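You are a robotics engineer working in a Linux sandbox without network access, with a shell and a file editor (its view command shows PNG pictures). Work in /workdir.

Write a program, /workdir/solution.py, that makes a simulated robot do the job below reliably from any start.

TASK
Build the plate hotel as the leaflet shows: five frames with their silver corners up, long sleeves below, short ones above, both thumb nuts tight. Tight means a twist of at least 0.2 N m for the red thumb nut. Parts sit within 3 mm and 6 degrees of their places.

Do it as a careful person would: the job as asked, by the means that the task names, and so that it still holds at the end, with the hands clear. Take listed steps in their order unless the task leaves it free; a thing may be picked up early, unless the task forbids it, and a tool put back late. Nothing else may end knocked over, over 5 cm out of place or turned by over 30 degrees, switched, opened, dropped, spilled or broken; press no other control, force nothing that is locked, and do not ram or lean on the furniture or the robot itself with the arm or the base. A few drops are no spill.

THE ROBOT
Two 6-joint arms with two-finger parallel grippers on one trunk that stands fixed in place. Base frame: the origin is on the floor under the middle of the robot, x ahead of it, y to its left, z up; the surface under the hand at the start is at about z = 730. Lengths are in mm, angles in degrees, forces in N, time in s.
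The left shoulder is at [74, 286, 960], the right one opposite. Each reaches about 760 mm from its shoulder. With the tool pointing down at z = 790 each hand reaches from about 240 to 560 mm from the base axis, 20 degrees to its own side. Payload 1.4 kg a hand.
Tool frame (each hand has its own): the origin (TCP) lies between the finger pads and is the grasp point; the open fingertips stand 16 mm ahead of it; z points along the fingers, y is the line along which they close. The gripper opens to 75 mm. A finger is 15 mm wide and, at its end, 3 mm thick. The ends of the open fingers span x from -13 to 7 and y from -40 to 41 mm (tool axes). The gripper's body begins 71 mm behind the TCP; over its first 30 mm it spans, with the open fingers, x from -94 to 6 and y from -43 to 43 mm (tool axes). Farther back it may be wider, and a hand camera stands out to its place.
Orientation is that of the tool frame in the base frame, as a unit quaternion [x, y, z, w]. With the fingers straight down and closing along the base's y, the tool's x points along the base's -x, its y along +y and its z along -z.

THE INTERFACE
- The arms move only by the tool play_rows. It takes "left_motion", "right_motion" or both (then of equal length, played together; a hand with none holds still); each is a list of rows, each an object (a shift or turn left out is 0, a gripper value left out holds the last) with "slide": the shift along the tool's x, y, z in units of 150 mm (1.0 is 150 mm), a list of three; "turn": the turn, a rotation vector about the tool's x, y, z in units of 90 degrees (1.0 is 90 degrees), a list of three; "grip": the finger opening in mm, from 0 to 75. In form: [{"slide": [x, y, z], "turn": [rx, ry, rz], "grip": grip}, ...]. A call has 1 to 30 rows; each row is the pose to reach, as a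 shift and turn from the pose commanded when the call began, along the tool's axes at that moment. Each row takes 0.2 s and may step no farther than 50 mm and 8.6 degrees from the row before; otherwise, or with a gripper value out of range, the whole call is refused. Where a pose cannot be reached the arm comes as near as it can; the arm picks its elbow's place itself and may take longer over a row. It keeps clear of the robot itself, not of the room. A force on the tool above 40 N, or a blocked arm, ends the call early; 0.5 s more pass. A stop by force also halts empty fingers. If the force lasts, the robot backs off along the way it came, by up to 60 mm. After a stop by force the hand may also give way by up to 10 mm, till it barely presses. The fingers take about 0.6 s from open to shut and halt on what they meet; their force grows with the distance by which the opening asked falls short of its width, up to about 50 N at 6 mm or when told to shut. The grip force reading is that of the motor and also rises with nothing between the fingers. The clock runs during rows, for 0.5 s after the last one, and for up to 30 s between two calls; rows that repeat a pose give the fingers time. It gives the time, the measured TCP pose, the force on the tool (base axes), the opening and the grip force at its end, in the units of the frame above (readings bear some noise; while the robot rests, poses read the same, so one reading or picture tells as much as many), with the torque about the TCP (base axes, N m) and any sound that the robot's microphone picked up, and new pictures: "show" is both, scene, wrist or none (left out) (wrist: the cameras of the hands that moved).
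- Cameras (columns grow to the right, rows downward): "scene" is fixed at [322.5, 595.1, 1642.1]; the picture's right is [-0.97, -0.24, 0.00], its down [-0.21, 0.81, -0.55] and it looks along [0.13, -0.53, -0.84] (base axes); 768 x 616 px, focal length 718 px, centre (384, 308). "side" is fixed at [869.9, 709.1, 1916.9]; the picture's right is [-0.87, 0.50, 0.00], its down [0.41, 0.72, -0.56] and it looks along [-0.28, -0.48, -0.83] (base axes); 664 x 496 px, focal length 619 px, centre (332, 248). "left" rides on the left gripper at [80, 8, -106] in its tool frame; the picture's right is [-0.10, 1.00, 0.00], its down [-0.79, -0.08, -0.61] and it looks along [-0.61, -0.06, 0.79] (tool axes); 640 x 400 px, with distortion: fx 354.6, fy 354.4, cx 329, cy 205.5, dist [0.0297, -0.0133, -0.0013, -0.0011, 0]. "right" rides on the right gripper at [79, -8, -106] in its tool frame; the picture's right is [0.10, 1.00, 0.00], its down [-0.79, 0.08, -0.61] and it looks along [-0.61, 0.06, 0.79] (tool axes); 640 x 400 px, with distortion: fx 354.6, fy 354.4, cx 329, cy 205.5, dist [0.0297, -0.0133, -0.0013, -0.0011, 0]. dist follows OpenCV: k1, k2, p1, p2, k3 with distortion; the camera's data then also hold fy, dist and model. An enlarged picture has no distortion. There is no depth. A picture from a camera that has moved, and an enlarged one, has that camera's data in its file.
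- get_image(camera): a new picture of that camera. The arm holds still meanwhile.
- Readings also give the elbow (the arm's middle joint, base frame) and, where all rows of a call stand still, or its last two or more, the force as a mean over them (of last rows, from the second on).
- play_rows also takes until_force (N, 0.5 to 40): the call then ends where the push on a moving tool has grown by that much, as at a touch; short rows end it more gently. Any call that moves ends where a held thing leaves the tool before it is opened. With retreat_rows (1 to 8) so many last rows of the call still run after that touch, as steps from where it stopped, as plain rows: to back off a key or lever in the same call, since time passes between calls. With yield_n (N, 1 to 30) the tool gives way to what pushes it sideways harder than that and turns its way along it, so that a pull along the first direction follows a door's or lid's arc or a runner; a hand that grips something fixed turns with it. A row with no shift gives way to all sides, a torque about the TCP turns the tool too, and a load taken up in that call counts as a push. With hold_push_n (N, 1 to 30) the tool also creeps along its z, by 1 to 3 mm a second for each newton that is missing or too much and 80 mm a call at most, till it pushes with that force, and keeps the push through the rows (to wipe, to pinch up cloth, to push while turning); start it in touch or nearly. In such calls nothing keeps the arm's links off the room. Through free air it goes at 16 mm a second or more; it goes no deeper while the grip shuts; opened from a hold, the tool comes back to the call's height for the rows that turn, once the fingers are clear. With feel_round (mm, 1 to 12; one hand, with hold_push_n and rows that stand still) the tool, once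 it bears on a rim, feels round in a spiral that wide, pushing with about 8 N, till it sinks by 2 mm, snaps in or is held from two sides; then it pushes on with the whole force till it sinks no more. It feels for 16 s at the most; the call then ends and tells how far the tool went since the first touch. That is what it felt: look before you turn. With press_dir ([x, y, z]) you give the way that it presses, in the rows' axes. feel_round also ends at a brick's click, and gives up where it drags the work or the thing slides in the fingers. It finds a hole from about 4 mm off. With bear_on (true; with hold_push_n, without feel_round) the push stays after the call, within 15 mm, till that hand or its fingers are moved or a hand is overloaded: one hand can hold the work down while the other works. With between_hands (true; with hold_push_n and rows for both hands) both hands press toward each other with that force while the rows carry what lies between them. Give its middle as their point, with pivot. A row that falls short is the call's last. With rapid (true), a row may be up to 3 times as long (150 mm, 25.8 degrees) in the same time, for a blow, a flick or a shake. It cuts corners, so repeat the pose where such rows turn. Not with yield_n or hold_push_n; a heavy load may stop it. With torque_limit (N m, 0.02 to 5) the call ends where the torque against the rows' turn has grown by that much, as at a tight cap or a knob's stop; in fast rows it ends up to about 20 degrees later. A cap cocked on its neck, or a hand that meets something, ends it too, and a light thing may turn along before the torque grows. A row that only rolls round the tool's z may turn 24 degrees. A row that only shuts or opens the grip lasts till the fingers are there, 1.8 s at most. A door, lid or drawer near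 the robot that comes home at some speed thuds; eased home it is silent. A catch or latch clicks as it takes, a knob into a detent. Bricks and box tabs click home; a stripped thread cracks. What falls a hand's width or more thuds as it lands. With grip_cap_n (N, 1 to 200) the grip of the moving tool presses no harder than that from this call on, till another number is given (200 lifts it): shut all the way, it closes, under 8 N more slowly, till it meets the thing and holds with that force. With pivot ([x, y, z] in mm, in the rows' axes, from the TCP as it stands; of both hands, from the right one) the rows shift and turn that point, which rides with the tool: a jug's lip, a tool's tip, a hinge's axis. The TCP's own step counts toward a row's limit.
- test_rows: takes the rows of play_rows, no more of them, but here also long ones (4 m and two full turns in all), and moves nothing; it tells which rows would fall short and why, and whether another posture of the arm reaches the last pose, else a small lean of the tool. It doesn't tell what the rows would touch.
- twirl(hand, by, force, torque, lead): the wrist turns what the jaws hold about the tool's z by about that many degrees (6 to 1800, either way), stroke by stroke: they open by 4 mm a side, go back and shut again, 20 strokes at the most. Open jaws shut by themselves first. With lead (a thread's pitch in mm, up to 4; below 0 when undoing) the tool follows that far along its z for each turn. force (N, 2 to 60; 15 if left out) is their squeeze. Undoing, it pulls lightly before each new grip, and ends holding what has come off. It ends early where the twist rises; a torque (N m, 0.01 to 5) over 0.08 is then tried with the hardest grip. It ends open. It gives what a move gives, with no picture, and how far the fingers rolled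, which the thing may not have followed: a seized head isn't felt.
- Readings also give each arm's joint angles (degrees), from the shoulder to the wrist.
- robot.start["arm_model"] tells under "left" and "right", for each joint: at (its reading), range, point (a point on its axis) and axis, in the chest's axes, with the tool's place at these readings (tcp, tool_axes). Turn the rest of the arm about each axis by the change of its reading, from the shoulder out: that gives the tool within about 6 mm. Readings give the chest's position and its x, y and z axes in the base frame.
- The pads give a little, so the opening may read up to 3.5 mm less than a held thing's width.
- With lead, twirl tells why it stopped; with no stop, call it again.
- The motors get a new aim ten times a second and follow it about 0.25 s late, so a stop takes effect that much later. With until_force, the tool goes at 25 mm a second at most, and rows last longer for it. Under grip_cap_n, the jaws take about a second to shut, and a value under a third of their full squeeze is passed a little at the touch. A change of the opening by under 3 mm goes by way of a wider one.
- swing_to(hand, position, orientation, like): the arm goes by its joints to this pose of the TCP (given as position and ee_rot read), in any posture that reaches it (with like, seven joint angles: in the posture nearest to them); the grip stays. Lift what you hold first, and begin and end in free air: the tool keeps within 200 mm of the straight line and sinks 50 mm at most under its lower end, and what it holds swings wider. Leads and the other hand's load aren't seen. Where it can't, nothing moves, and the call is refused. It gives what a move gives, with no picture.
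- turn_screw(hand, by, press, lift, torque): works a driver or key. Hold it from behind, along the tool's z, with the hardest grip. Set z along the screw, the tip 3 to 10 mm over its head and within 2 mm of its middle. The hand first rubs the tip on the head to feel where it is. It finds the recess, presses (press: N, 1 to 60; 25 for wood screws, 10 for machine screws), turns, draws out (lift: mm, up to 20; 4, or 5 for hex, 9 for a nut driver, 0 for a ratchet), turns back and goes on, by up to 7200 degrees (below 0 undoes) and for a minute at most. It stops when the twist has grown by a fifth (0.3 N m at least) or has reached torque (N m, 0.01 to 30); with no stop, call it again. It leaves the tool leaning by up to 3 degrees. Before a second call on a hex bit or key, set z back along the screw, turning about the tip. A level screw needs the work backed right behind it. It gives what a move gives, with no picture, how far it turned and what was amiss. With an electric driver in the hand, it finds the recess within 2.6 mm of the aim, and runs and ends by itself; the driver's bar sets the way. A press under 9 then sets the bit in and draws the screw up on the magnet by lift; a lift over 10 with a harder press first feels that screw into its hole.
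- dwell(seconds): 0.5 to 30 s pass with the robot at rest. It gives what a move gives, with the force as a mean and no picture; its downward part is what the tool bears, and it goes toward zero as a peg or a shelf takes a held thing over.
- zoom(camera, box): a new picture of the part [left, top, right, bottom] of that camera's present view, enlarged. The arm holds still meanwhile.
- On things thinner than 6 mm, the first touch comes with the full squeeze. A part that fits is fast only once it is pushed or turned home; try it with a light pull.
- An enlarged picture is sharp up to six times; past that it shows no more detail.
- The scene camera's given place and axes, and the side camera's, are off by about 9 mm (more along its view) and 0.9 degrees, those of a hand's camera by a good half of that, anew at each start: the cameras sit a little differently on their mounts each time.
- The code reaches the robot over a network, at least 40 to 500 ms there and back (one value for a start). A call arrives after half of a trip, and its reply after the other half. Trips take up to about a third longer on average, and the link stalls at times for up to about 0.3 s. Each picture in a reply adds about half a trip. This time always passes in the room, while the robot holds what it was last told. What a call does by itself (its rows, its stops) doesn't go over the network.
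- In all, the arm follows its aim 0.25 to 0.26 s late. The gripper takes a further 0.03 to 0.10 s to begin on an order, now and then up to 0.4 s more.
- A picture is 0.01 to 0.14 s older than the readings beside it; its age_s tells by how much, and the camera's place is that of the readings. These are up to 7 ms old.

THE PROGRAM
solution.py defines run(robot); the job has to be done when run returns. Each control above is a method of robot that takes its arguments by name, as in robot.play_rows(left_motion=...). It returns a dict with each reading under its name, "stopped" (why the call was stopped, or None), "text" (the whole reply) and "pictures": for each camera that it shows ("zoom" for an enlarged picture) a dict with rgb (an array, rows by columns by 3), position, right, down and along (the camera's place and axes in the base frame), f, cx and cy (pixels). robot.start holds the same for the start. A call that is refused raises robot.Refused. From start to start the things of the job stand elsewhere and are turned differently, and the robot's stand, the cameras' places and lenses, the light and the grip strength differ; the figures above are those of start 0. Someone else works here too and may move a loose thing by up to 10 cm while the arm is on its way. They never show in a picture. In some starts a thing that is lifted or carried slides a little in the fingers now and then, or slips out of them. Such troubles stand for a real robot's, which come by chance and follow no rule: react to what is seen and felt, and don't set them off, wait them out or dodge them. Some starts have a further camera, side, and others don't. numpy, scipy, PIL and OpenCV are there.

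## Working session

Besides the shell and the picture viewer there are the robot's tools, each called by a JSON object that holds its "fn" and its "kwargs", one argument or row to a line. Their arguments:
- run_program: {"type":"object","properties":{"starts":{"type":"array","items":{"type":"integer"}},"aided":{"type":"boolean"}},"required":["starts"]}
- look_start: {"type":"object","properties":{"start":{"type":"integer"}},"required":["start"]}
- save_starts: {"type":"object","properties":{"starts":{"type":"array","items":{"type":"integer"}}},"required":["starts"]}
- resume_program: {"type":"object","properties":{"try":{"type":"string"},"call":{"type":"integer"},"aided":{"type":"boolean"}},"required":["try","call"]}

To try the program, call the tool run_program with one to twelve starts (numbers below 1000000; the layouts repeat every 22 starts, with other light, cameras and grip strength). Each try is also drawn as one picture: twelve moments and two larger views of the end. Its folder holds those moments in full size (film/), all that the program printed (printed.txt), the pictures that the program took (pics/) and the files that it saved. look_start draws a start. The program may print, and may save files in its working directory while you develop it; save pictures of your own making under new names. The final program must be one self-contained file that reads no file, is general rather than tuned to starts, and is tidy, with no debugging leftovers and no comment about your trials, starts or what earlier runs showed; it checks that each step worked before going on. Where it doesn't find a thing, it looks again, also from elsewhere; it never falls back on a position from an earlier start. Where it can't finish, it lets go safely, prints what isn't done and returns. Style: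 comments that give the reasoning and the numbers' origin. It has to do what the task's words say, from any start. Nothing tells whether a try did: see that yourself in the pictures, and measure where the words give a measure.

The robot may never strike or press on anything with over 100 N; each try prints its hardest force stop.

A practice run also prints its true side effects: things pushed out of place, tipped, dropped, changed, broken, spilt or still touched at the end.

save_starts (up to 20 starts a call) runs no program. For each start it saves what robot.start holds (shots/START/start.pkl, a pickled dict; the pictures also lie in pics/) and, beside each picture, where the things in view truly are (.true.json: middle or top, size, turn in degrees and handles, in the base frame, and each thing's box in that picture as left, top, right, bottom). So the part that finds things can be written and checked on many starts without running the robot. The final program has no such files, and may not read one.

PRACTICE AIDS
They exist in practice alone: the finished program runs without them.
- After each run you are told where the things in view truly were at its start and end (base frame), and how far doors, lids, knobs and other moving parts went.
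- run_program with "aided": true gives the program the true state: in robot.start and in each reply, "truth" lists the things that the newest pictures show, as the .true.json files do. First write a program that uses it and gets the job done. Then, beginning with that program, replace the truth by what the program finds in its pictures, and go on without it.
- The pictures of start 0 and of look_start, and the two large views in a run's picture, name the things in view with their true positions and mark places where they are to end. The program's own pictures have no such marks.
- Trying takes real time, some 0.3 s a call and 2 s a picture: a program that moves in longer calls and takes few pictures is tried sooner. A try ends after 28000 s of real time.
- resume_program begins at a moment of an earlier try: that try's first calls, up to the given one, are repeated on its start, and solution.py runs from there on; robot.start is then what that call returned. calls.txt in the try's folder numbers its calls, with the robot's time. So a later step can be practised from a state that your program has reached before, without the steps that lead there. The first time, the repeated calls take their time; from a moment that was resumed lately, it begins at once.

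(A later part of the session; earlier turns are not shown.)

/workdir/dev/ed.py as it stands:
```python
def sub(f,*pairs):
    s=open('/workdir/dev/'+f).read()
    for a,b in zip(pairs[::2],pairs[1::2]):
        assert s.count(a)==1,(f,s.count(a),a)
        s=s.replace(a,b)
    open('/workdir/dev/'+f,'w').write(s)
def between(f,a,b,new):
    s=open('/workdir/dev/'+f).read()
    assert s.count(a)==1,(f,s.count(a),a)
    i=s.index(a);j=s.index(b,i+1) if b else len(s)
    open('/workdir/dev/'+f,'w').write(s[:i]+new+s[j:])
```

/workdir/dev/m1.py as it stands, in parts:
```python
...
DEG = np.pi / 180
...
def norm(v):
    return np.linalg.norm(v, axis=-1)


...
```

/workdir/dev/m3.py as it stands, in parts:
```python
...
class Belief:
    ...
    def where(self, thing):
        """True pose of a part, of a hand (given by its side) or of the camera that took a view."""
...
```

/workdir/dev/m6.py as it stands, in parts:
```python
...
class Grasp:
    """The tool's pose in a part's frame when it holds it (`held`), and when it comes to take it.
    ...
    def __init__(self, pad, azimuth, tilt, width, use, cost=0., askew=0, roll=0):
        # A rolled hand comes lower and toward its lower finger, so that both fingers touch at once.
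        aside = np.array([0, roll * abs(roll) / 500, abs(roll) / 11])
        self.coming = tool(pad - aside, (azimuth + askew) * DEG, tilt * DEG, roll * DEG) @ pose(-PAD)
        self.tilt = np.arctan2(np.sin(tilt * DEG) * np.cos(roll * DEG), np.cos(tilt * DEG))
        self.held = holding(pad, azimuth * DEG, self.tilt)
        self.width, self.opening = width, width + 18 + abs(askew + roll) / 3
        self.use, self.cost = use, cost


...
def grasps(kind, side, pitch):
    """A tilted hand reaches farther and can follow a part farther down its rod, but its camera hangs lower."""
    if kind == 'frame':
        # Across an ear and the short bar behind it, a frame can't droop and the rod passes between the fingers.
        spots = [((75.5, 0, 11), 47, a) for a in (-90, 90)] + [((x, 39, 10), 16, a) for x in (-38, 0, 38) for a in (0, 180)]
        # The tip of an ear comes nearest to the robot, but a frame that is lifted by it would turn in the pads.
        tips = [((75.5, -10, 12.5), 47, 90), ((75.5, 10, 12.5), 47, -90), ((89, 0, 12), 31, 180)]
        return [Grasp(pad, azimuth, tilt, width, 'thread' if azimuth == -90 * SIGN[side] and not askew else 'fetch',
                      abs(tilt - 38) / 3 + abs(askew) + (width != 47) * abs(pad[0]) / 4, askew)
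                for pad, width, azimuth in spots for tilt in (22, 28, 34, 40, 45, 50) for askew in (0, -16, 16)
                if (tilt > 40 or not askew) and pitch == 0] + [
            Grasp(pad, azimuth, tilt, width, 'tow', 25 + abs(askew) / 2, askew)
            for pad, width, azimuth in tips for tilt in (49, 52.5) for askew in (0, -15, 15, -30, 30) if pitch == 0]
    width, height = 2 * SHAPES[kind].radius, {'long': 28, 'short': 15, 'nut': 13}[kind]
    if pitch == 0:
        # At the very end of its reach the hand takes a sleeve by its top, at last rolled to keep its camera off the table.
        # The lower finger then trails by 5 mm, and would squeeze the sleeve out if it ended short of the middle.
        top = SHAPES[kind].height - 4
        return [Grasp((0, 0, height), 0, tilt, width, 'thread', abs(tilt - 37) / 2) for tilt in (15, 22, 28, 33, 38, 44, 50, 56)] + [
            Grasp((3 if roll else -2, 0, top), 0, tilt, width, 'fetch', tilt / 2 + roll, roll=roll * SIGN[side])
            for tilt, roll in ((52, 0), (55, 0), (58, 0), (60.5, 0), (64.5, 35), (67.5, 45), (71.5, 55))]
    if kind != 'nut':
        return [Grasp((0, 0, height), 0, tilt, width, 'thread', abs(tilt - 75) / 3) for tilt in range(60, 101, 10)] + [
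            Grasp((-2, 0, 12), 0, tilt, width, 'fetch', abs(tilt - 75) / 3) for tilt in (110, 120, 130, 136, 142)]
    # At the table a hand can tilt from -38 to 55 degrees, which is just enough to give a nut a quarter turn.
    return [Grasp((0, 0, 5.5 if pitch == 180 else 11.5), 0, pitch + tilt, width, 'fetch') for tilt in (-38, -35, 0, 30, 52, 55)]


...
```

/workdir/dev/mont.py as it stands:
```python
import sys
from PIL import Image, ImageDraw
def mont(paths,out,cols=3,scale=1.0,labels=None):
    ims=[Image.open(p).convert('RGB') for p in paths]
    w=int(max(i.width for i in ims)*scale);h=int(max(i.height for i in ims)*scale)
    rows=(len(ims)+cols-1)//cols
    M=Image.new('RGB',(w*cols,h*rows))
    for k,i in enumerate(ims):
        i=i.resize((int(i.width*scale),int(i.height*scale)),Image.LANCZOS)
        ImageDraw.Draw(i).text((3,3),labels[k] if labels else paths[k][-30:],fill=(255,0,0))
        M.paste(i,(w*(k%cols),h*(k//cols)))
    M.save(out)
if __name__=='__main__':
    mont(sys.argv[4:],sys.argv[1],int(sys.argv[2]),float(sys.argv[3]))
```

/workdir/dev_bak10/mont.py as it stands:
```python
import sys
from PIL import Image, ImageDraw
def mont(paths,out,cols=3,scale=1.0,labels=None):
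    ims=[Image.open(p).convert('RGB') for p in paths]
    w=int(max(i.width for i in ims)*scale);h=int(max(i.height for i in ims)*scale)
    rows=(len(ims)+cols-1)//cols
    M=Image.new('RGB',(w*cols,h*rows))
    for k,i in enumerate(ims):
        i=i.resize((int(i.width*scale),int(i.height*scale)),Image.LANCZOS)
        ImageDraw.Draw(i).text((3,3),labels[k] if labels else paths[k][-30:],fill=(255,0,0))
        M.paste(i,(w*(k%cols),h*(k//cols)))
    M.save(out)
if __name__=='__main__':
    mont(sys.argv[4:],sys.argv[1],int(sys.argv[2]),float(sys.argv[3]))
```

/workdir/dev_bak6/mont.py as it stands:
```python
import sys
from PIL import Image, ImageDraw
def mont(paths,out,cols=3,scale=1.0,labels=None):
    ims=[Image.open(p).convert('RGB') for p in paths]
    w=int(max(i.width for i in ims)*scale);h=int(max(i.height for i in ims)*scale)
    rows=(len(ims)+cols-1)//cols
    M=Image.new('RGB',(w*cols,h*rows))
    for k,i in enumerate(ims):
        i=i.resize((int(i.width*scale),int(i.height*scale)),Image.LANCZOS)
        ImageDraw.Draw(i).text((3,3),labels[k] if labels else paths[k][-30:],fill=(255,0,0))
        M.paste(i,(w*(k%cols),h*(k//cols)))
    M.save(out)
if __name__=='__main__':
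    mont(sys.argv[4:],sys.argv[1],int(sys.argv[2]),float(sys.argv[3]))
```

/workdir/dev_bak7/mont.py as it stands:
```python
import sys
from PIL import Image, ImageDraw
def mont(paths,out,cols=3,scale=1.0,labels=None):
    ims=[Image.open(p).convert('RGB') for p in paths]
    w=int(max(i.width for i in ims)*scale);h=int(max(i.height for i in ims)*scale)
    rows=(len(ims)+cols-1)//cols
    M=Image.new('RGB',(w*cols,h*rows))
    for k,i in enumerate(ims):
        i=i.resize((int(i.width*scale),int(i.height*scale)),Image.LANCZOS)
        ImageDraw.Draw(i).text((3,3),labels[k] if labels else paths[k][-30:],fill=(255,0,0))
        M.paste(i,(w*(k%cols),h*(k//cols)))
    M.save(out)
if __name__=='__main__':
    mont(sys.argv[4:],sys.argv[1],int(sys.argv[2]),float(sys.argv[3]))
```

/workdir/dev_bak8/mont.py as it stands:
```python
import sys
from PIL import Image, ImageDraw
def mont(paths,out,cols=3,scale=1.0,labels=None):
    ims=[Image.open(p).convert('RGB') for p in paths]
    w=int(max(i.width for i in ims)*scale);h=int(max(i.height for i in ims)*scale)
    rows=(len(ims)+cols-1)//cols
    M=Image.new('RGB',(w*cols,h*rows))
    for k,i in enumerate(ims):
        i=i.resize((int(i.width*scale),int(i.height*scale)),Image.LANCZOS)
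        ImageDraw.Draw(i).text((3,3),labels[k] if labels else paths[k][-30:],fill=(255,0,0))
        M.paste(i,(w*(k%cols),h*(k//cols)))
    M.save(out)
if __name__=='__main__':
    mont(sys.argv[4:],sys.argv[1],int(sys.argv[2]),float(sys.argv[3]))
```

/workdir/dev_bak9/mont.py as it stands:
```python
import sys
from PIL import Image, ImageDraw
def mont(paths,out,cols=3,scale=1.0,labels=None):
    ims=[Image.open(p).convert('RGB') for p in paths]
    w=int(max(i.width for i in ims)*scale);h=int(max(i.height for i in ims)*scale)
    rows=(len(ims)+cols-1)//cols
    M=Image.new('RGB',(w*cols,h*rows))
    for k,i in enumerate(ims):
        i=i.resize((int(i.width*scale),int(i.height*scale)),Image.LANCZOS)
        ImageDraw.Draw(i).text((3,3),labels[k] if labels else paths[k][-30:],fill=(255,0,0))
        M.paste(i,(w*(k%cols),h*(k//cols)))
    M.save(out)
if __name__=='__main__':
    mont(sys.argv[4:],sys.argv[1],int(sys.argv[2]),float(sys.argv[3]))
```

```bash
cd /workdir/dev; cat m5.py; cat dbg.py; cat ../mk.sh
```

```text
# ---------------------------------------------------------------- finding things

CELL = 3.5
GROUND = np.stack(np.meshgrid(np.arange(170, 920, CELL), np.arange(-640, 600, CELL), TABLE + 7, indexing='ij'), -1)[:, :, 0]
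# The peg plate lies across the table, right in front of the robot.
PLATE_AREA = (GROUND[..., 0] > 230) & (GROUND[..., 0] < 560) & (abs(GROUND[..., 1]) < 180)


@lru_cache(None)
def stencils(kind):
    """Yaws, and for each a flat part from above: weights that sum to 1 where it is dark, to -1 next to that."""
    shape, steps = SHAPES[kind], np.arange(-38, 39) * CELL
    X = np.stack(np.meshgrid(steps, steps, shape.height, indexing='ij'), -1)[:, :, 0]
    yaws, out = np.arange(84, 97, 2) * DEG if kind == 'plate' else np.arange(24) * np.pi / 24, []
    for yaw in yaws:
        d = shape.distance(X @ about(2, yaw))
        dark, light = d == 0, (d > 3) & (d < 18)
        if kind == 'plate':
            dark = (d > 0) & (d < CELL)
            light = (d < 14) & ~dark
        out.append(np.float32(dark / dark.sum() - light / light.sum()))
    return yaws, out


def flat_guesses(view, eye, hidden, kind):
    """Poses at which the picture, laid onto the table, looks like a flat part of this kind."""
    X = apply(inv(eye), GROUND)
    uv = view.px(X)
    known = view.inside(uv) & (X[..., 2] > 50) & (sample(np.float32(hidden), uv) == 0)
    if known.sum() < 500:
        return []
    level = sample(view.mix('dark'), uv)
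    level = np.uint8(np.where(known, level, np.percentile(level[known], 60)))
    if kind == 'plate':
        # It is hardly lighter than the table, but a thin dark seam runs round it.
        like = np.clip(cv2.morphologyEx(level, cv2.MORPH_BLACKHAT, np.ones((5, 5))) / (level + 1.) / .1, 0, 1)
    else:
        table = cv2.blur(cv2.dilate(cv2.medianBlur(level, 7), np.ones((41, 41))), (41, 41))
        like = np.clip((.75 - level / (table + 1.)) / .25, 0, 1) - .5
    yaws, masks = stencils(kind)
    scores = np.array([cv2.filter2D(np.float32(like * known), -1, mask) for mask in masks])
    best = scores.max(0)
    likely = (best > .25) & PLATE_AREA if kind == 'plate' else best > .55
    peaks = sorted(np.argwhere(likely & (best == cv2.dilate(best, np.ones((17, 17))))), key=lambda p: -best[tuple(p)])
    return [flat(*GROUND[i, j, :2], yaws[scores[:, i, j].argmax()]) for i, j in peaks[:6]]


def blobs(view, colour):
    """Convex outlines of the patches of a colour."""
    patches = cv2.findContours(view.patches(colour), cv2.RETR_EXTERNAL, cv2.CHAIN_APPROX_NONE)[0]
    return [np.float32(cv2.convexHull(p)[:, 0]) for p in patches if cv2.contourArea(p) > 25]


def barrel_guesses(view, eye, hidden, kind, floor):
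    """Poses, standing or lying, that explain the patches of a small part's colour."""
    shape, found = SHAPES[kind], []
    # A sleeve is alike at both ends; a nut may also lie the other way round, or on its head.
    turns = np.r_[[np.eye(3)], about(2, np.arange(12) * np.pi / 12) @ about(1, np.pi / 2)]
    turns = np.r_[turns, turns @ about(0, np.pi)] if kind == 'nut' else turns
    for blob in blobs(view, shape.colour):
        moments = cv2.moments(blob)
        middle = np.array([moments['m10'], moments['m01']]) / moments['m00']
        ray, options = eye[:3, :3] @ view.ray(middle), []
        if ray[2] > -.2 or hidden[int(middle[1]), int(middle[0])] or not view.inside(blob, 2).all():
            continue
        for R in turns:
            rise = shape.height / 2 if abs(R[2, 2]) > .5 else shape.radius
            at = lambda z: eye[:3, 3] + ray * (z + rise - eye[2, 3]) / ray[2]
            T = pose(at(floor(at(TABLE + 3))) - shape.height / 2 * R[:, 2], R)
            drawn = cv2.convexHull(np.float32(view.px(apply(inv(eye) @ T, np.concatenate(shape.hulls)))))
            common = cv2.intersectConvexConvex(drawn, blob)[0]
            # Most parts stand, so standing wins a near tie.
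            options.append((common / (cv2.contourArea(drawn) + moments['m00'] - common) + .03 * (R[2, 2] > .5), T))
        overlap, T = max(options, key=lambda o: o[0])
        if overlap > .6:
            found.append(T)
    return found


KIT = {'base': 1, 'frame': 5, 'long': 4, 'short': 4, 'nut': 2}
SINGLE = ('plate', 'base')


class World(Belief):
    """The belief, kept in step with what pictures show: parts turn up, move and vanish."""

    def __init__(self, arms):
        super().__init__(arms)
        self.fallen, self.wary, self.mirages = set(), False, []

    def middle(self, part):
        return apply(self.where(part), [0, 0, part.shape.height / 2])

    def lose(self, part):
        self.forget(part)
        self.fallen.add(part.kind)
        self.wary = True

    def disbelieve(self, part):
        """Forget a part that a close look didn't show.  From afar, a nut on a rod passes for one on the table behind it,
        so the camera that found the part isn't believed again about that place."""
        self.forget(part)
        self.mirages.append((self.middle(part), part.finder))

    def missing(self):
        """The kinds of which fewer are known than there should be."""
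        return [kind for kind, count in {'plate': 1, **KIT}.items() if sum(p.kind == kind for p in self.parts) < count]

    def room(self):
        """The peg plate's place, by which the table and all around it are known; None till it is found."""
        plates = self.loose('plate')
        return flat(*self.where(plates[0])[:2, 3], wrap(yaw_of(self.where(plates[0])) + np.pi / 2, np.pi)) if plates else None

    def on_table(self, p, margin=0.):
        """The table as measured from the peg plate, less the corner in which the leaflet stands."""
        x, y, _ = np.moveaxis(apply(inv(self.room()), p), -1, 0)
        return (x > margin - 125) & (abs(y) < 490 - margin) & (x < np.where(y > -130 - margin, 335, 500) - margin)

    def floor(self, p):
        """Height of what lies under a point: the table, or the top of a flat thing."""
        return max([TABLE] + [TABLE + part.shape.height for part in self.loose(*SINGLE)
                              if (abs(apply(inv(self.where(part)), p)[:2]) < part.shape.bounds[:2, 1]).all()])

    def survey(self, view):
        """Measure all parts in a view, and look for new ones.  Gives the parts that it showed."""
        eye, seen = self.where(view), []
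        # Large near parts go first: they set the camera's pose right for the small ones.
        for part in sorted(self.parts, key=lambda p: (p.shape.colour != 'dark', norm(self.middle(p) - eye[:3, 3]))):
            if part.holder is None or part.holder in SIGN:
                fit = self.see(view, part)
                if fit.taken or fit.share > .35 and self.trace_down(view, part):
                    seen.append(part)
                    part.votes = min(part.votes + 1, 2)
                elif fit.share > .6 and seen and part.holder is None:
                    part.votes = max(part.votes - 1, 0)
        for kind in ('plate', *KIT):
            if kind not in SINGLE or not any(p in seen or p.votes == 2 for p in self.loose(kind)):
                seen += self.discover(view, kind, seen)
        self.parts = [p for p in self.parts if p.votes > 0 or p.kind in SINGLE]
        return seen

    def trace_down(self, view, part):
        """Whether a loose flat part is seen near where it was believed to be: it may have been pushed."""
        if part.holder is not None or part.shape.colour != 'dark':
            return False
        before = self.P.copy()
        self.loosen(part, 12, .5, 7, .05)
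        seen = self.see(view, part, .75).taken
        self.P = self.P if seen else before
        return seen

    def discover(self, view, kind, seen):
        """Add the parts of a kind that a view shows besides those seen; each replaces what was thought to be there."""
        eye, found, small = self.where(view), [], isinstance(SHAPES[kind], Barrel)
        known = [p for p in self.parts if p.kind != 'plate' and (p in seen or p.holder is not None)]
        hidden = np.isfinite(self.depths(view, [p for p in known if p.shape.colour == SHAPES[kind].colour]))
        # A part that has fallen may have come to rest on another, higher and aslant.
        up, tilt = (6, 4) if kind in self.fallen else (1.5, 1.5) if small else (.1, .05)

        def replaced(old, T):
            if old in known + found or old.kind in SINGLE:
                return old.kind == kind and kind in SINGLE
            return isinstance(old.shape, Barrel) == small and norm(self.middle(old) - T[:3, 3]) < (20 if small else 70)

        for T in barrel_guesses(view, eye, hidden, kind, self.floor) if small else flat_guesses(view, eye, hidden, kind):
            if self.room() is not None and not self.on_table(T[:3, 3], -25):
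                continue
            if any(norm(T[:3, 3] - place) < 35 and norm(eye[:3, 3] - finder) < 40 for place, finder in self.mirages):
                continue
            part, before = Part(kind, eye[:3, 3]), self.parts
            self.parts = [old for old in before if not replaced(old, T)]
            self.put(part, T, (40, up, 10, tilt))
            if not self.see(view, part, .72, self.doubt(part, 4, max(up, 1), 4, max(tilt, 1))).taken:
                self.parts = before
            elif kind in SINGLE:
                self.restack(part)
                return [part]
            else:
                found.append(part)
        return found

    def restack(self, base):
        """What was stacked on a base that has been found anew goes with it, each part on the rod that it was on."""
        for part in self.stack() if base.kind == 'base' else ():
            if self.where(base)[:3, 0] @ self.where(part.holder)[:3, 0] < 0:
                part.rest = pose(R=about(2, np.pi)) @ part.rest
            part.holder = base

    def stack(self):
        return [p for p in self.parts if isinstance(p.holder, Part)]

    def turned_over(self, view, part):
        """Whether a view fits a part clearly better the other way up; if so, that is believed from now on."""
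        T, hidden = self.relation(view, part)[0], self.cover(view, part)
        over = pose([0, 0, part.shape.bounds[2, 1]], about(0, np.pi))
        same, other = (Fit(view, part.shape, T @ turn, self.doubt(part, 3, 1.5, 2, 1.5), hidden, True).sharp
                       for turn in (np.eye(4), over))
        say('  way up', part.kind, same, other)  # DEV
        if other > same + .06:
            self.put(part, self.where(part) @ over, (5, 2, 2, 2))
        return other > same + .06


import pickle,time,os
np.set_printoptions(precision=2,suppress=True,linewidth=220,legacy='1.25')
LOG=[];NPIC=[0];FITS=[];TRUTH=[];NOW=[0];T0=time.process_time()
OUT=[None]
def say(*a):
    if OUT[0] is None: OUT[0]=open('say.txt','w')
    print('%6.1f'%NOW[0],*[round(float(x),2) if isinstance(x,(float,np.floating)) else x for x in a],file=OUT[0],flush=True)
def log(rig):
    NOW[0]=rig.reply['t']
    LOG.append(dict(t=rig.reply['t'],stopped=rig.reply['stopped'],**{s:dict(q=a.q,cmd=a.command,way=a.way,lead=a.lead(a.q),open=a.opening,load=a.load,moved=a.moved,F=rig.reply[s+'_ft_force'],M=rig.reply[s+'_wrist_torque']) for s,a in rig.arms.items()}))
    txt=rig.reply['text']
    for w in ('thud','crack','click','short','Sound','sound'):
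        if w in txt: say('  TEXT',txt[max(0,txt.find(w)-60):txt.find(w)+140].replace('\n',' | '));break
def finish(job):
    pickle.dump(LOG,open('log.pkl','wb'));say('END cpu',time.process_time()-T0);print('stack',len(job.world.stack()),'tight',job.tight,'t',job.reply['t'])
KIND={'hotel base':'base','plate frame':'frame','long sleeve':'long','short sleeve':'short','red thumb nut':'nut'}
HALFH={'base':107,'frame':9,'long':20,'short':12,'nut':8,'plate':3}
def show(rig,view,name=''):
    B=rig.world
    txt=' '.join('%s%s%.2f/%.2f'%('rod' if isinstance(f,RodFit) else p.kind[:2],'' if f.taken else '!',f.good,f.share) for p,f in FITS if f.share>.15 and (name or p.holder in SIGN or not f.taken))
    draw(B,view,view.camera+name)
    if TRUTH and (name or view.camera in SIGN):
        for k,e,t in compare(B,TRUTH,True)[0]:
            if e is not None and (k=='base' or t['centre'][2]>775): txt+=' |%s %s'%(k,e)
    say('    pic',NPIC[0],view.camera,name,txt)
def draw(B,view,name=None,hulls=False,save=True):
    im=cv2.resize((255*(view.rgb/255.)**.7).astype(np.uint8),None,fx=2,fy=2,interpolation=cv2.INTER_CUBIC)
    if hulls: im[cv2.resize(np.uint8(np.isfinite(B.depths(view,[]))),None,fx=2,fy=2)>0,0]=200
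    for p,f in FITS:
        if not hasattr(f,'trace'): continue
        uv=f.trace.uv if hasattr(f,'rod') else view.px(apply(f.T,f.trace.X))
        for u,m in zip(uv,f.met): cv2.circle(im,tuple(int(v) for v in (u*2+.5)*16),16,((0,255,0) if f.taken else (255,160,0)) if m else (255,0,0),-1,cv2.LINE_AA,4)
        cv2.putText(im,'%s %.2f/%.2f'%(p.kind[:2],f.good,f.share),tuple(int(v) for v in uv.mean(0)*2+[12,-12]),0,.5,(255,0,255),1,cv2.LINE_AA)
    FITS.clear()
    if save: NPIC[0]+=1;cv2.imwrite('d%03d_%s.jpg'%(NPIC[0],name or view.camera),im[...,::-1],[cv2.IMWRITE_JPEG_QUALITY,75])
    return im
def compare(B,truth,held=False):
    """match parts to truth; returns text"""
    out=[];left=[p for p in B.parts if not held or p.kind=='base' or p.holder in SIGN]
    for t in truth:
        k=KIND.get(t['name']);L=[p for p in left if p.kind==k]
        d=lambda p:apply(B.where(p),[0,0,HALFH[k]])-t['centre']
        p=min(L,key=lambda p:norm(d(p))) if L else None
        if p is None or norm(d(p))>(15 if held else 40): out.append((k,None,t));continue
        left.remove(p);T=B.where(p)
        out.append((k,np.r_[d(p),wrap(yaw_of(T)/DEG-t['yaw'],180) if k in('frame','base') else np.arccos(abs(T[2,2]))/DEG-t['tilt']],t))
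    return out,[p for p in left if p.kind!='plate']

import sys,types,copy
CALLS=[0];STOP=[99]
class counted:
    def __init__(s,r): s.r=r
    def __getattr__(s,n):
        v=getattr(s.r,n)
        if n in('start','Refused'): return v
        def f(**k):
            CALLS[0]+=1;return v(**k)
        return f
def nut_truth(job,side):
    if not TRUTH or not os.path.exists('/workdir/dev/nuttruth'): return ''
    r=job.robot.get_image(camera=side);t=[t for t in r.get('truth') or [] if 'nut' in t['name'] and t['centre'][2]>900]
    return [(x['centre'][2],x['yaw']) for x in t]
def my_start(): return os.getcwd().split('start')[-1].split('_')[0]
def as_module():
    m=types.ModuleType('sol');m.__dict__.update(globals());sys.modules['sol']=m
    for c in list(globals().values()):
        if isinstance(c,type) and c.__name__ in('Arm','Planner','Part','View','Slab','Barrel','Hold','Grasp'): c.__module__='sol'
def keep_state(job,fine):
    if job.robot.__class__.__name__!='counted': return
    as_module();d={k:v for k,v in vars(job).items() if k not in('robot','reply')}
    d['views']={k:copy.copy(v) for k,v in job.views.items()}
    for v in d['views'].values(): v.rgb,v.mixes=None,{}
    say('STATE',CALLS[0],len(job.world.stack()),fine)
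    pickle.dump((d,CALLS[0],fine),open('state_%d.pkl'%CALLS[0],'wb'))
    if len(job.world.stack())>=STOP[0] or os.path.exists('/workdir/dev/stop') or os.path.exists('stop'): raise SystemExit
def restore(job):
    if not job.reply['t']>0: return False
    as_module();d,CALLS[0],job.was_fine=pickle.load(open(dict(l.split() for l in open('/workdir/dev/resume.txt'))[my_start()],'rb'));vars(job).update(d)
    job.note(job.reply);NOW[0]=job.reply['t']
    for p in job.world.parts: p.shape=SHAPES[p.kind]
    vars(job.world).setdefault('wary',False);job.world.failed_holds=[];job.hold=job.hold
    return True
def hooked(job):
    f='/workdir/dev/hook_%s.py'%my_start()
    if os.path.exists(f): exec(open(f).read(),globals());hook(job)
def drop_once(offset,yaw=0.,about_x=0.):
    old=Job.drop_on
    def f(self,side,holes,tips):
        Job.drop_on=old;w=self.world;T=w.where(w.held(side))
        self.go(side,self.placing(side,T@pose([about_x,0,0],about(2,yaw*DEG))@pose([-about_x,0,0])@pose(offset)),5)
        self.grip([side],self.arms[side].opening+20);self.rise(side,30,15);self.grip([side],0);say('INJECTED');raise Mishap('injected drop')
    Job.drop_on=f
def resumed(job):
    if not job.was_fine: job.recover()
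#!/bin/bash
cd /workdir/dev; for n in "$@"; do cat $n.py; done > ../solution.py; python3 -m py_compile ../solution.py; date
```

```bash
cd /workdir; awk '$1+0>=440 && $1+0<=640' runs/031_start114/say.txt | grep -v '   trim' | cut -c1-260 | head -120
```

```text
 446.6   shut 46.1 51.9
 450.3     pic 79 right  fr0.81/0.68 |base [8.62 4.   0.16 0.67] |frame [12.52  3.97  0.71  0.99]
 460.4     pic 80 right  fr0.94/0.68 |base [8.62 4.   0.16 0.67] |frame [8.72 1.85 0.8  0.71]
 460.4     pic 81 right rod rod1.00/0.93 |base [8.76 2.59 0.16 0.73] |frame [8.49 2.37 0.82 0.77]
 460.4     pic 82 left obs lo0.97/0.64 fr1.00/0.89 |base [8.56 2.84 0.16 0.68] |frame [8.68 2.78 0.62 0.74]
 460.4     pic 83 left zoom fr1.00/0.90 rod1.00/0.68 rod1.00/0.67 |base [8.4  2.89 0.16 0.67] |frame [8.5  2.77 0.54 0.63]
 465.3   left 0.72 moved 5.29
 467.2    sank [  0.68   0.65  -6.79   1.1    0.6  -10.65] [0.02 1.98 0.2  0.05 0.07 0.05]
 467.2    sank [  0.68   0.65  -6.79   1.1    0.6  -10.65] [0.02 1.98 0.2  0.05 0.07 0.05]
 467.2    sank [  0.68   0.65  -6.79   1.1    0.6  -10.65] [0.02 1.98 0.2  0.05 0.07 0.05]
 467.2    sank [  0.68   0.65  -6.79   1.1    0.6  -10.65] [0.02 1.98 0.2  0.05 0.07 0.05]
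 467.2   sunk [  0.68   0.65  -6.79   1.1    0.6  -10.65] [0.02 1.98 0.2  0.05 0.07 0.05]
 470.2   down to 109.17 seat 66.0 111.65 [-0.04 -0.    0.27  0.25  0.06  0.  ]
 476.6     pic 84 left confirm ba1.00/0.42 fr0.89/0.86 |base [8.55 2.9  0.16 0.78]
 476.6   found at 66.75 66.0 True
 476.6 STATE 266 4 True
 476.6     pic 85 scene  ba!0.49/0.24
 476.6 station 0 [579.48   1.87] 89.78 63.47 best 63.47 stay 63.47 []
 476.6 take long right [374.98 -47.07 729.97] cost 5.11 tilt 44.0 width 18.0 pitch 0 thread 36.0
 488.3     pic 86 right  fi0.94/1.00 ba!0.51/0.61
 495.1   shut 16.8 52.0
 498.9     pic 87 right  lo0.99/0.64 |long [10.35  2.04  0.7   0.27]
 508.7     pic 88 right  lo1.00/0.61 |long [10.41  3.71  1.82 -0.45]
 508.7     pic 89 right rod rod1.00/0.72 |long [11.09  2.15  1.87 -0.51]
 508.7     pic 90 left obs lo1.00/0.50 |long [11.81  2.41  2.17 -0.62]
 508.7     pic 91 left zoom lo1.00/0.66 rod!0.00/0.64 |long [11.86  2.33  2.11 -0.7 ]
 517.2     pic 92 right  lo1.00/0.61 |long [11.02  2.33  1.77 -0.64]
 517.2     pic 93 right rod rod1.00/0.73 |long [10.93  2.47  1.75 -0.63]
 517.2     pic 94 left obs lo1.00/0.50 |long [11.24  2.71  1.94 -0.65]
 517.2     pic 95 left zoom lo1.00/0.54 rod!0.00/0.64 |long [11.27  2.71  1.89 -0.56]
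 526.4     pic 96 right  lo0.99/0.61 |long [11.32  2.35  1.32 -0.73]
 526.4     pic 97 right rod rod0.83/0.73 |long [11.3   2.39  1.31 -0.73]
 526.4     pic 98 left obs lo1.00/0.62 |long [11.45  2.42  1.16 -0.64]
 526.4     pic 99 left zoom lo1.00/0.64 rod!0.00/0.56 |long [11.46  2.38  1.12 -0.6 ]
 534.4     pic 100 right  lo1.00/0.61 |long [11.89  2.56  1.34 -0.91]
 534.4     pic 101 right rod rod1.00/0.66 |long [11.89  2.57  1.34 -0.91]
 534.4     pic 102 left obs lo1.00/0.61 |long [11.6   2.36  1.51 -0.91]
 534.4     pic 103 left zoom lo1.00/0.66 rod!0.00/0.64 |long [11.63  2.37  1.49 -0.64]
 537.0 MISHAP the long sleeve does not go on its rod
 537.0 STATE 308 4 False
 554.1     pic 104 right  fi0.96/1.00
 558.5 STATE 318 4 True
 558.5     pic 105 scene  ba!0.31/0.68
 558.5 station 0 [581.84   4.  ] 89.35 66.75 best 66.75 stay 66.75 []
 558.5 take long right [374.06 -46.52 729.92] cost 5.52 tilt 44.0 width 18.0 pitch 0 thread 36.0
 565.4     pic 106 right  fi0.92/1.00 |base [11.03  5.89  0.32  0.53]
 570.9   shut 16.8 51.6
 574.7     pic 107 right  lo0.89/0.58 |base [11.03  5.9   0.31  0.54] |long [8.12 0.74 1.95 1.06]
 584.8     pic 108 right  lo0.94/0.58 |base [11.03  5.9   0.32  0.54] |long [ 9.78  2.69  1.32 -2.03]
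 584.8     pic 109 right rod rod1.00/0.79 |base [11.28  5.44  0.3   0.71] |long [ 9.49  3.32  1.3  -2.02]
 584.8     pic 110 left obs lo1.00/0.42 |base [11.26  5.46  0.31  0.65] |long [10.7   4.09  2.01 -2.45]
 584.8     pic 111 left zoom lo0.98/0.49 rod1.00/0.68 |base [10.5   4.79  0.42  0.16] |long [11.65  5.    1.96 -1.08]
 590.3   left 0.84 moved 7.19
 590.3     pic 112 right  lo0.99/0.58 |base [10.53  4.81  0.42  0.19] |long [11.86  4.34  1.99 -1.73]
 590.3     pic 113 right rod rod1.00/0.73 |base [10.62  4.64  0.42  0.22] |long [11.85  4.35  2.   -1.73]
 590.3     pic 114 left obs lo1.00/0.43 |base [10.61  4.63  0.42  0.21] |long [11.99  4.45  2.08 -1.75]
 590.3     pic 115 left zoom lo1.00/0.47 rod1.00/0.67 |base [10.68  4.67  0.42  0.22] |long [12.04  4.53  2.06 -1.29]
 594.4   left 0.72 moved 2.14
 596.5    sank [ 0.71 -0.2  -9.72] [-0.06  1.55  0.14  0.01 -0.12  0.01]
 596.5    sank [ 0.71 -0.2  -9.72] [-0.06  1.55  0.14  0.01 -0.12  0.01]
 596.5   sunk [ 0.71 -0.2  -9.72] [-0.06  1.55  0.14  0.01 -0.12  0.01]
 600.4   down to 82.83 seat 78.0 87.51 [-0.15  0.02  0.88 -0.69 -0.22  0.2 ]
 607.5     pic 116 left confirm lo0.99/0.65 |base [10.58  3.17  0.55  0.47]
 607.5   found at 77.22 78.0 True
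 607.5 STATE 351 5 True
 607.5     pic 117 scene  ba!0.00/0.22
 607.5 station 0 [581.61   2.07] 89.47 65.7 best 65.7 stay 65.7 []
 607.5 take long left [439.56 -86.6  735.53] cost 5.14 tilt 44.0 width 18.0 pitch 0 thread 36.0
 617.1     pic 118 left  fi0.97/1.00 ba!0.53/0.19 |base [10.45  3.47  0.47  0.42]
 623.3   shut 16.8 52.2
 626.8     pic 119 left  lo1.00/0.59 |base [10.45  3.47  0.47  0.42] |long [11.19  0.6   0.54 -0.73]
 635.8     pic 120 left  lo1.00/0.59 |base [10.45  3.47  0.47  0.42] |long [ 9.85  5.39  0.07 -0.63]
 635.8     pic 121 left rod lo1.00/0.23 rod1.00/0.59 |base [10.81  4.16  0.48  0.17] |long [ 9.66  4.96  0.01 -0.62]
 635.8     pic 122 right obs lo1.00/0.49 |base [10.93  4.22  0.48  0.09] |long [ 8.61  5.63  0.56 -0.29]
 635.8     pic 123 right zoom lo1.00/0.53 rod1.00/0.69 |base [9.61 5.18 0.59 0.66] |long [ 8.95  5.47  0.24 -0.15]
 638.0   left 0.4 moved 4.43
 639.9    sank [ -1.12   0.59 -11.41] [ 0.07  1.42 -0.01 -0.1  -0.    0.01]
 639.9    sank [ -1.12   0.59 -11.41] [ 0.07  1.42 -0.01 -0.1  -0.    0.01]
 639.9   sunk [ -1.12   0.59 -11.41] [ 0.07  1.42 -0.01 -0.1  -0.    0.01]
```

```bash
cd /workdir/runs/031_start114; ls | head -30; ls pics | sed -n 1,10p; ls pics | wc -l; ls d08[4-6]* d10[4-6]*; cat printed.txt | head -30; export OMP_NUM_THREADS=1; rm -f /tmp/m.png; python3 ../../dev/mont.py /tmp/m.png 2 0.6 d085* d105* d086* d106*
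```

```text
calls.txt
d001_scene.jpg
d002_side.jpg
d003_right.jpg
d004_left.jpg
d005_left.jpg
d006_left.jpg
d007_left.jpg
d008_left.jpg
d009_right.jpg
d010_right.jpg
d011_right.jpg
d012_right.jpg
d013_scene.jpg
d014_right.jpg
d015_left.jpg
d016_side.jpg
d017_scene.jpg
d018_left.jpg
d019_left.jpg
d020_left.jpg
d021_scene.jpg
d022_scene.jpg
d023_left.jpg
d024_right.jpg
d025_left.jpg
d026_right.jpg
d027_scene.jpg
d028_left.jpg
d029_right.jpg
000_left.json
000_left.png
000_right.json
000_right.png
000_scene.json
000_scene.png
000_side.json
000_side.png
008_left.json
008_left.png
222
d084_leftconfirm.jpg
d085_scene.jpg
d086_right.jpg
d104_right.jpg
d105_scene.jpg
d106_right.jpg
At 78 s: a frame cannot be fetched.
At 538 s: the long sleeve does not go on its rod.
stack 6 tight set() t 650.0
```

View /tmp/m.png

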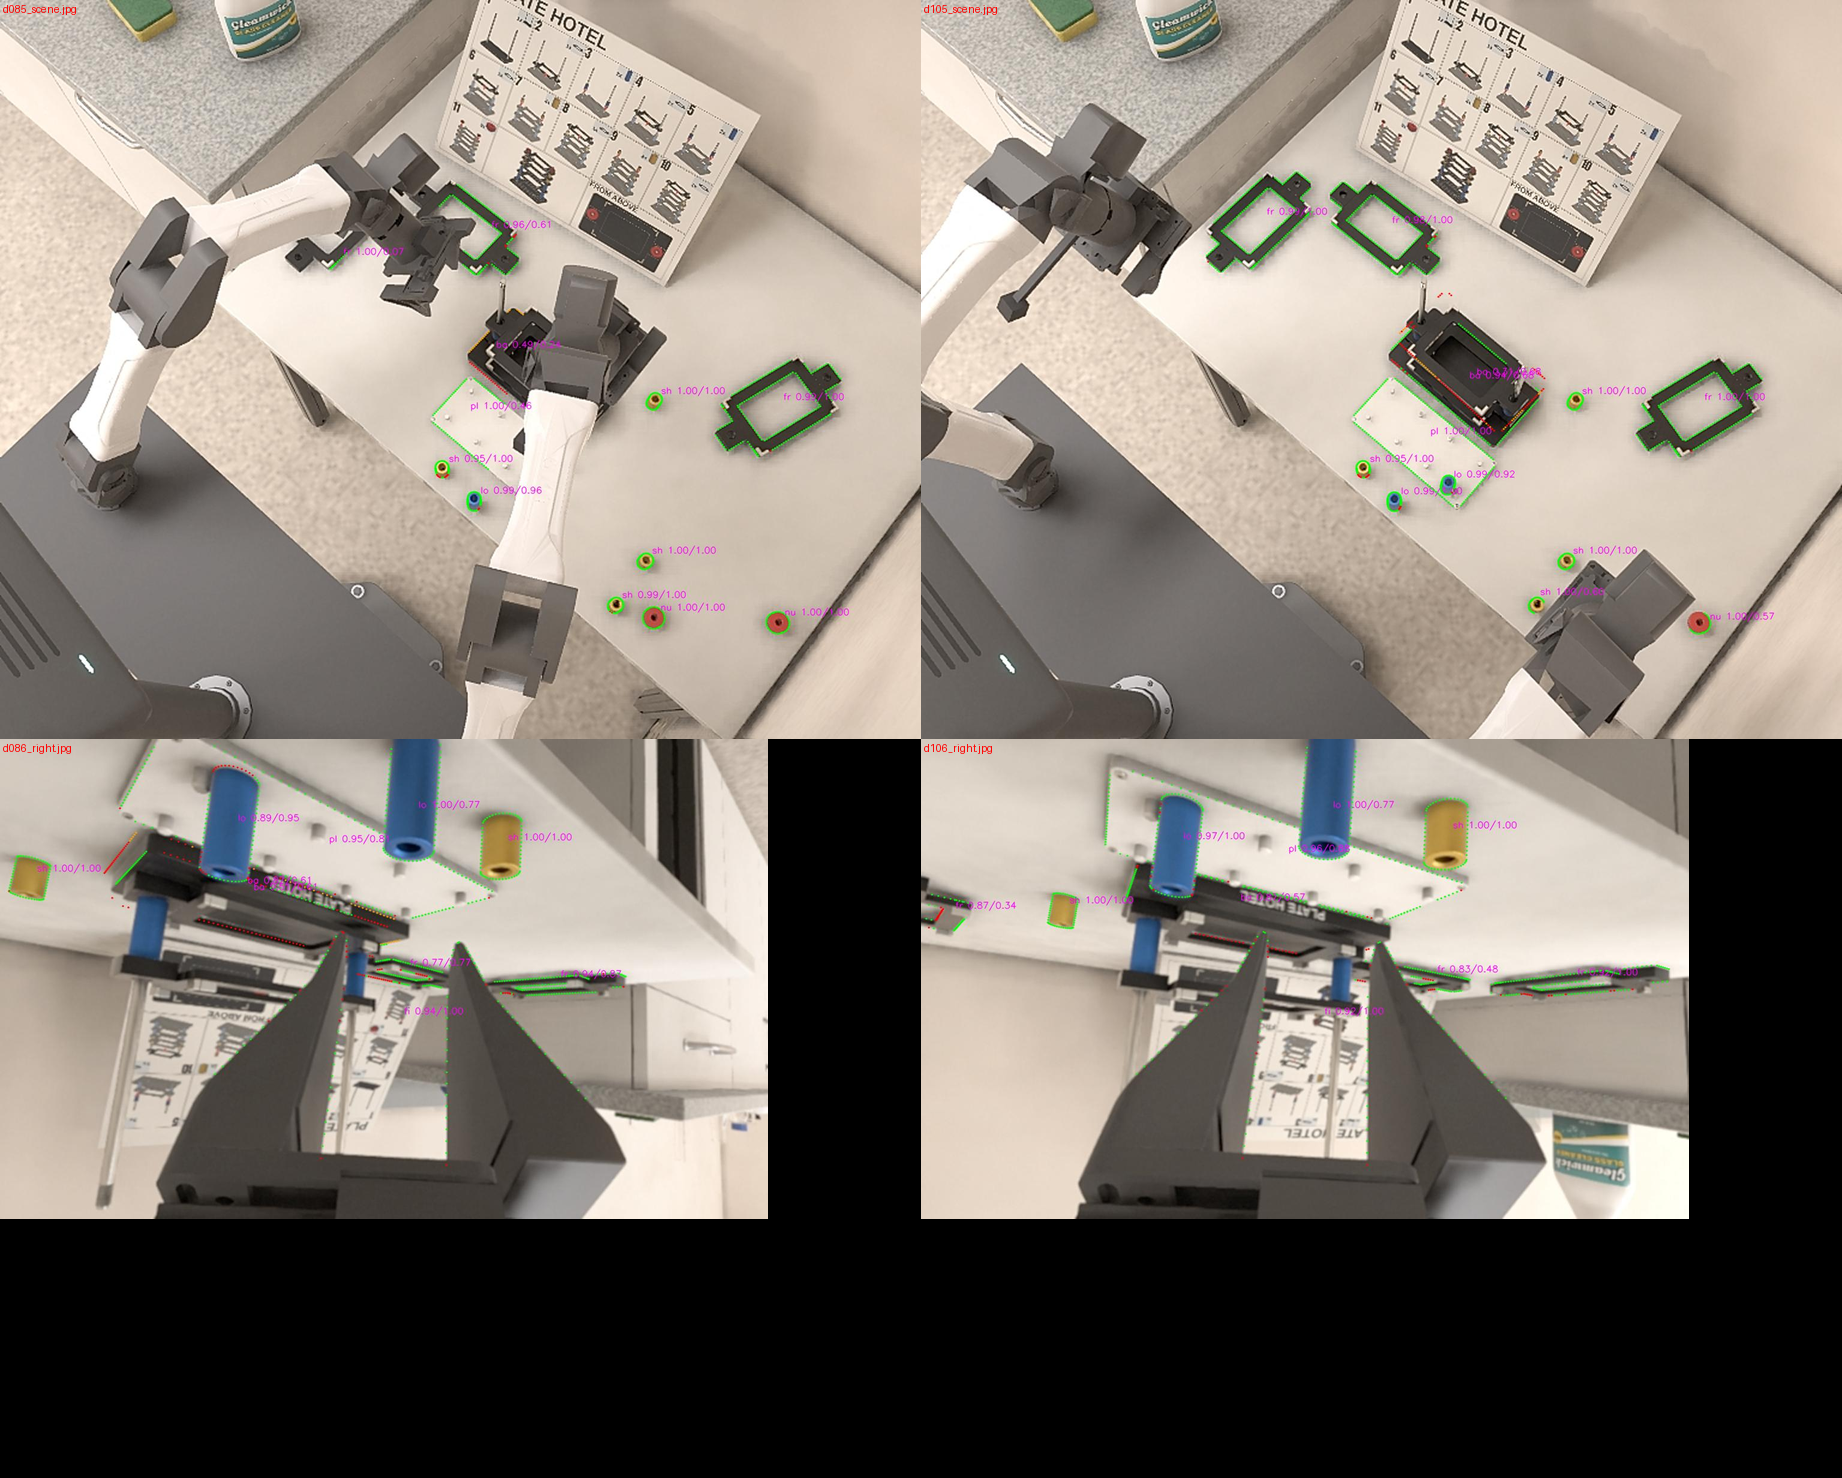

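```bash
cd /workdir/dev; python3 - <<'EOF'
from ed import *
sub('m5.py','''        """Whether a loose flat part is seen near where it was believed to be: it may have been pushed."""
        if part.holder is not None or part.shape.colour != 'dark':
            return False
''','''        """Whether a loose flat part is seen near where it was believed to be: it may have been pushed.

        Seen at under 22 degrees, dark parts run into each other, and a wide search would take one edge for another."""
        line = self.where(view)[:3, 3] - self.where(part)[:3, 3]
        if part.holder is not None or part.shape.colour != 'dark' or line[2] < np.sin(22 * DEG) * norm(line):
            return False
''')
sub('m6.py','''aside = np.array([0, roll * abs(roll) / 500, abs(roll) / 11])''','''aside = np.array([abs(roll) / 15, roll * abs(roll) / 500, abs(roll) / 5.5])''',
'''Grasp((3 if roll else -2, 0, top), 0, tilt,''','''Grasp((6, 0, top + 4) if roll else (-2, 0, top), 0, tilt,''',
'''(64.5, 35), (67.5, 45), (71.5, 55))]''','''(64.5, 35), (67.5, 45), (69.5, 45))]''')
EOF
cat c10.py; python3 c10.py; sed -n 1,84p m2.py
```

```text
from st import *
print(ik('left',tool([320,320,1070],0,20*DEG))[0]/DEG, ik('left',tool([310,310,1010],0,8*DEG))[0]/DEG)
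for kind in ('long','short'):
  for G in grasps(kind,'right',0):
    if G.use!='fetch': continue
    r=np.arange(680,780.);T=np.array([flat(60+x,-300) for x in r])@G.coming;q,room=ik('right',T);i=np.flatnonzero(room>7)[-1]
    c=balls('right',q[i:i+1],G.opening);S=flat(60+r[i],-300)
    print(kind,round(np.arccos(-G.coming[2,2])/DEG),round(q[i,5]/DEG),'reach',r[i],'table',round((c[0,:,2]-c[0,:,3]).min()-730,1),(c[0,:,2]-c[0,:,3]).argmin(),'part',gap(c,SHAPES[kind],S).round(1),'tips',apply(G.coming,[[6,G.width/2+4,17],[6,-G.width/2-4,17]]).round(1).ravel())
[ 4.68 -7.83  0.85 77.04  1.6   4.4 ] [ 2.12 -2.22  9.08 75.14  0.29  2.1 ]
long 52 0 reach 704.0 table 26.0 109 part [8.] tips [ -3.3  13.   26.2  -3.3 -13.   26.2]
long 55 0 reach 714.0 table 17.4 109 part [8.] tips [ -2.8  13.   26.2  -2.8 -13.   26.2]
long 58 0 reach 722.0 table 8.9 109 part [8.] tips [ -2.3  13.   26.1  -2.3 -13.   26.1]
long 60 0 reach 729.0 table 1.7 109 part [8.] tips [ -1.8  13.   26.1  -1.8 -13.   26.1]
long 64 -34 reach 735.0 table 8.1 109 part [8.4] tips [  2.    8.2  18.5   8.4 -13.1  31.9]
long 68 -44 reach 741.0 table 6.8 0 part [7.7] tips [  1.8   7.2  15.9   8.8 -11.2  32.8]
long 70 -44 reach 744.0 table 4.1 109 part [7.6] tips [  2.4   7.2  15.8   8.8 -11.2  33. ]
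short 52 0 reach 704.0 table 10.0 109 part [8.] tips [ -3.3  13.   10.2  -3.3 -13.   10.2]
short 55 0 reach 713.0 table 1.4 109 part [8.] tips [ -2.8  13.   10.2  -2.8 -13.   10.2]
short 58 0 reach 721.0 table -7.1 109 part [8.] tips [ -2.3  13.   10.1  -2.3 -13.   10.1]
short 60 0 reach 728.0 table -14.3 109 part [8.] tips [ -1.8  13.   10.1  -1.8 -13.   10.1]
short 64 -34 reach 733.0 table -7.9 109 part [8.5] tips [  2.    8.2   2.5   8.4 -13.1  15.9]
short 68 -44 reach 739.0 table -9.2 0 part [9.7] tips [  1.8   7.2  -0.1   8.8 -11.2  16.8]
short 70 -44 reach 741.0 table -11.9 109 part [9.7] tips [  2.4   7.2  -0.2   8.8 -11.2  17. ]


# The joints act like springs behind dry friction.  A load bends each by torque / STIFFNESS (N m per rad);
# it rests short of its command by FRICTION, and by what the share GEAR_LOSS of its torque would bend it.
STIFFNESS = np.array([80., 80., 80., 10., 10., 10.])
FRICTION, GEAR_LOSS = np.repeat([.27, .57], 3) * DEG, np.repeat([.155, .06], 3)
# The link trails its motor by the play LASH.  Sticking and slipping make a short step err by JUDDER.
LASH, JUDDER = np.array([[.16, .03, .03, .03, .04, .04], [.15, .22, .45, .2, .15, .15]]) * DEG


# A load is a force (N, in the room's axes) on a point of the tool.
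NO_LOAD, GRAVITY = (np.zeros(3), np.zeros(3)), -9.81 * UP


class Arm:
    """One arm's readings and command.  Knowing the command lets each joint be led past its friction."""

    def __init__(self, side, reply):
        self.side, self.load = side, NO_LOAD
        self.read(reply)
        self.command, self.astray = self.q, True
        self.way, self.moved = np.zeros(6), np.zeros(6, bool)
        self.play, self.passed = np.zeros(6), self.q

    def read(self, reply):
        side = self.side
        self.read_pose = pose(reply[side + '_position'], Rotation.from_quat(reply[side + '_ee_rot']).as_matrix())
        self.q, self.opening = ik(side, self.read_pose)[0], reply[side + '_opening']

    def pass_to(self, q):
        """Keep track of how far each joint's play is taken up, from -1 to 1, as it goes on to q without turning back."""
        self.play, self.passed = np.clip(self.play + (q - self.passed) / LASH.max(), -1, 1), q

    def torques(self, q, own=True):
        """The torque on each joint (N m), from the load and from rough masses of the links."""
        T, places, axes = chain(self.side, q)
        forces = [(self.load[0], apply(T, self.load[1]), 6)]
        if own:
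            forces += [(m * GRAVITY, places[i:i + 2].mean(0), i + 1) for i, m in ((1, 1.2), (2, 1.), (3, .45), (4, .4))]
            forces += [(.65 * GRAVITY, apply(T, [-40, 0, -85]), 6)]
        return sum((np.cross(p - places, F) * axes).sum(1) * (np.arange(6) < n) for F, p, n in forces) / 1000

    def lead(self, q):
        """The command, less q, at which no joint is pulled either way."""
        return -self.torques(q, own=False) / STIFFNESS

    def friction(self, q):
        return FRICTION + GEAR_LOSS * abs(self.torques(q)) / STIFFNESS

    def lag(self):
        return self.command - self.q - self.lead(self.q)

    def strain(self):
        """How much farther than by friction the joints that have just moved stay behind."""
        return (self.lag() - self.way * self.friction(self.q)) * self.moved

    def commands(self, path):
        """Commands that take the links along a path; a joint that needn't move keeps its own."""
        at, own, out = self.q - LASH * self.play, self.q + self.lag(), []
        self.moved = np.zeros(6, bool)
        for q in path:
            way = np.sign(q - at)
            go = abs(q - at) > np.where(way == self.way, .03, .2) * DEG
            self.pass_to(np.where(go & self.moved & (way != self.way), at + LASH * self.way, self.passed))
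            self.way, at, self.moved = np.where(go, way, self.way), np.where(go, q, at), self.moved | go
            out.append(self.lead(q) + np.where(self.moved, at + self.way * (self.friction(q) + LASH), own))
        return out


def rows_for(side, start, commands, grip):
    first = inv(fk(side, start))
    rows = [untwist(first @ fk(side, c)) for c in commands]
    return [dict(slide=(d[:3] / 150).tolist(), turn=(d[3:] / (90 * DEG)).tolist(), **grip) for d in rows]


def subdivided(tracks, starts):
    """Add commands to tracks of equal length till no row steps farther than allowed."""
    out = {side: [starts[side]] for side in tracks}
    for step in zip(*tracks.values()):
        gaps = [untwist(inv(fk(side, out[side][-1])) @ fk(side, c)) for side, c in zip(tracks, step)]
        n = int(max(max(norm(d[:3]) / 47, norm(d[3:]) / (8.2 * DEG)) for d in gaps)) + 1
        for side, c in zip(tracks, step):
            out[side] += list(np.linspace(out[side][-1], c, n + 1)[1:])
    return {side: track[1:] for side, track in out.items()}
```

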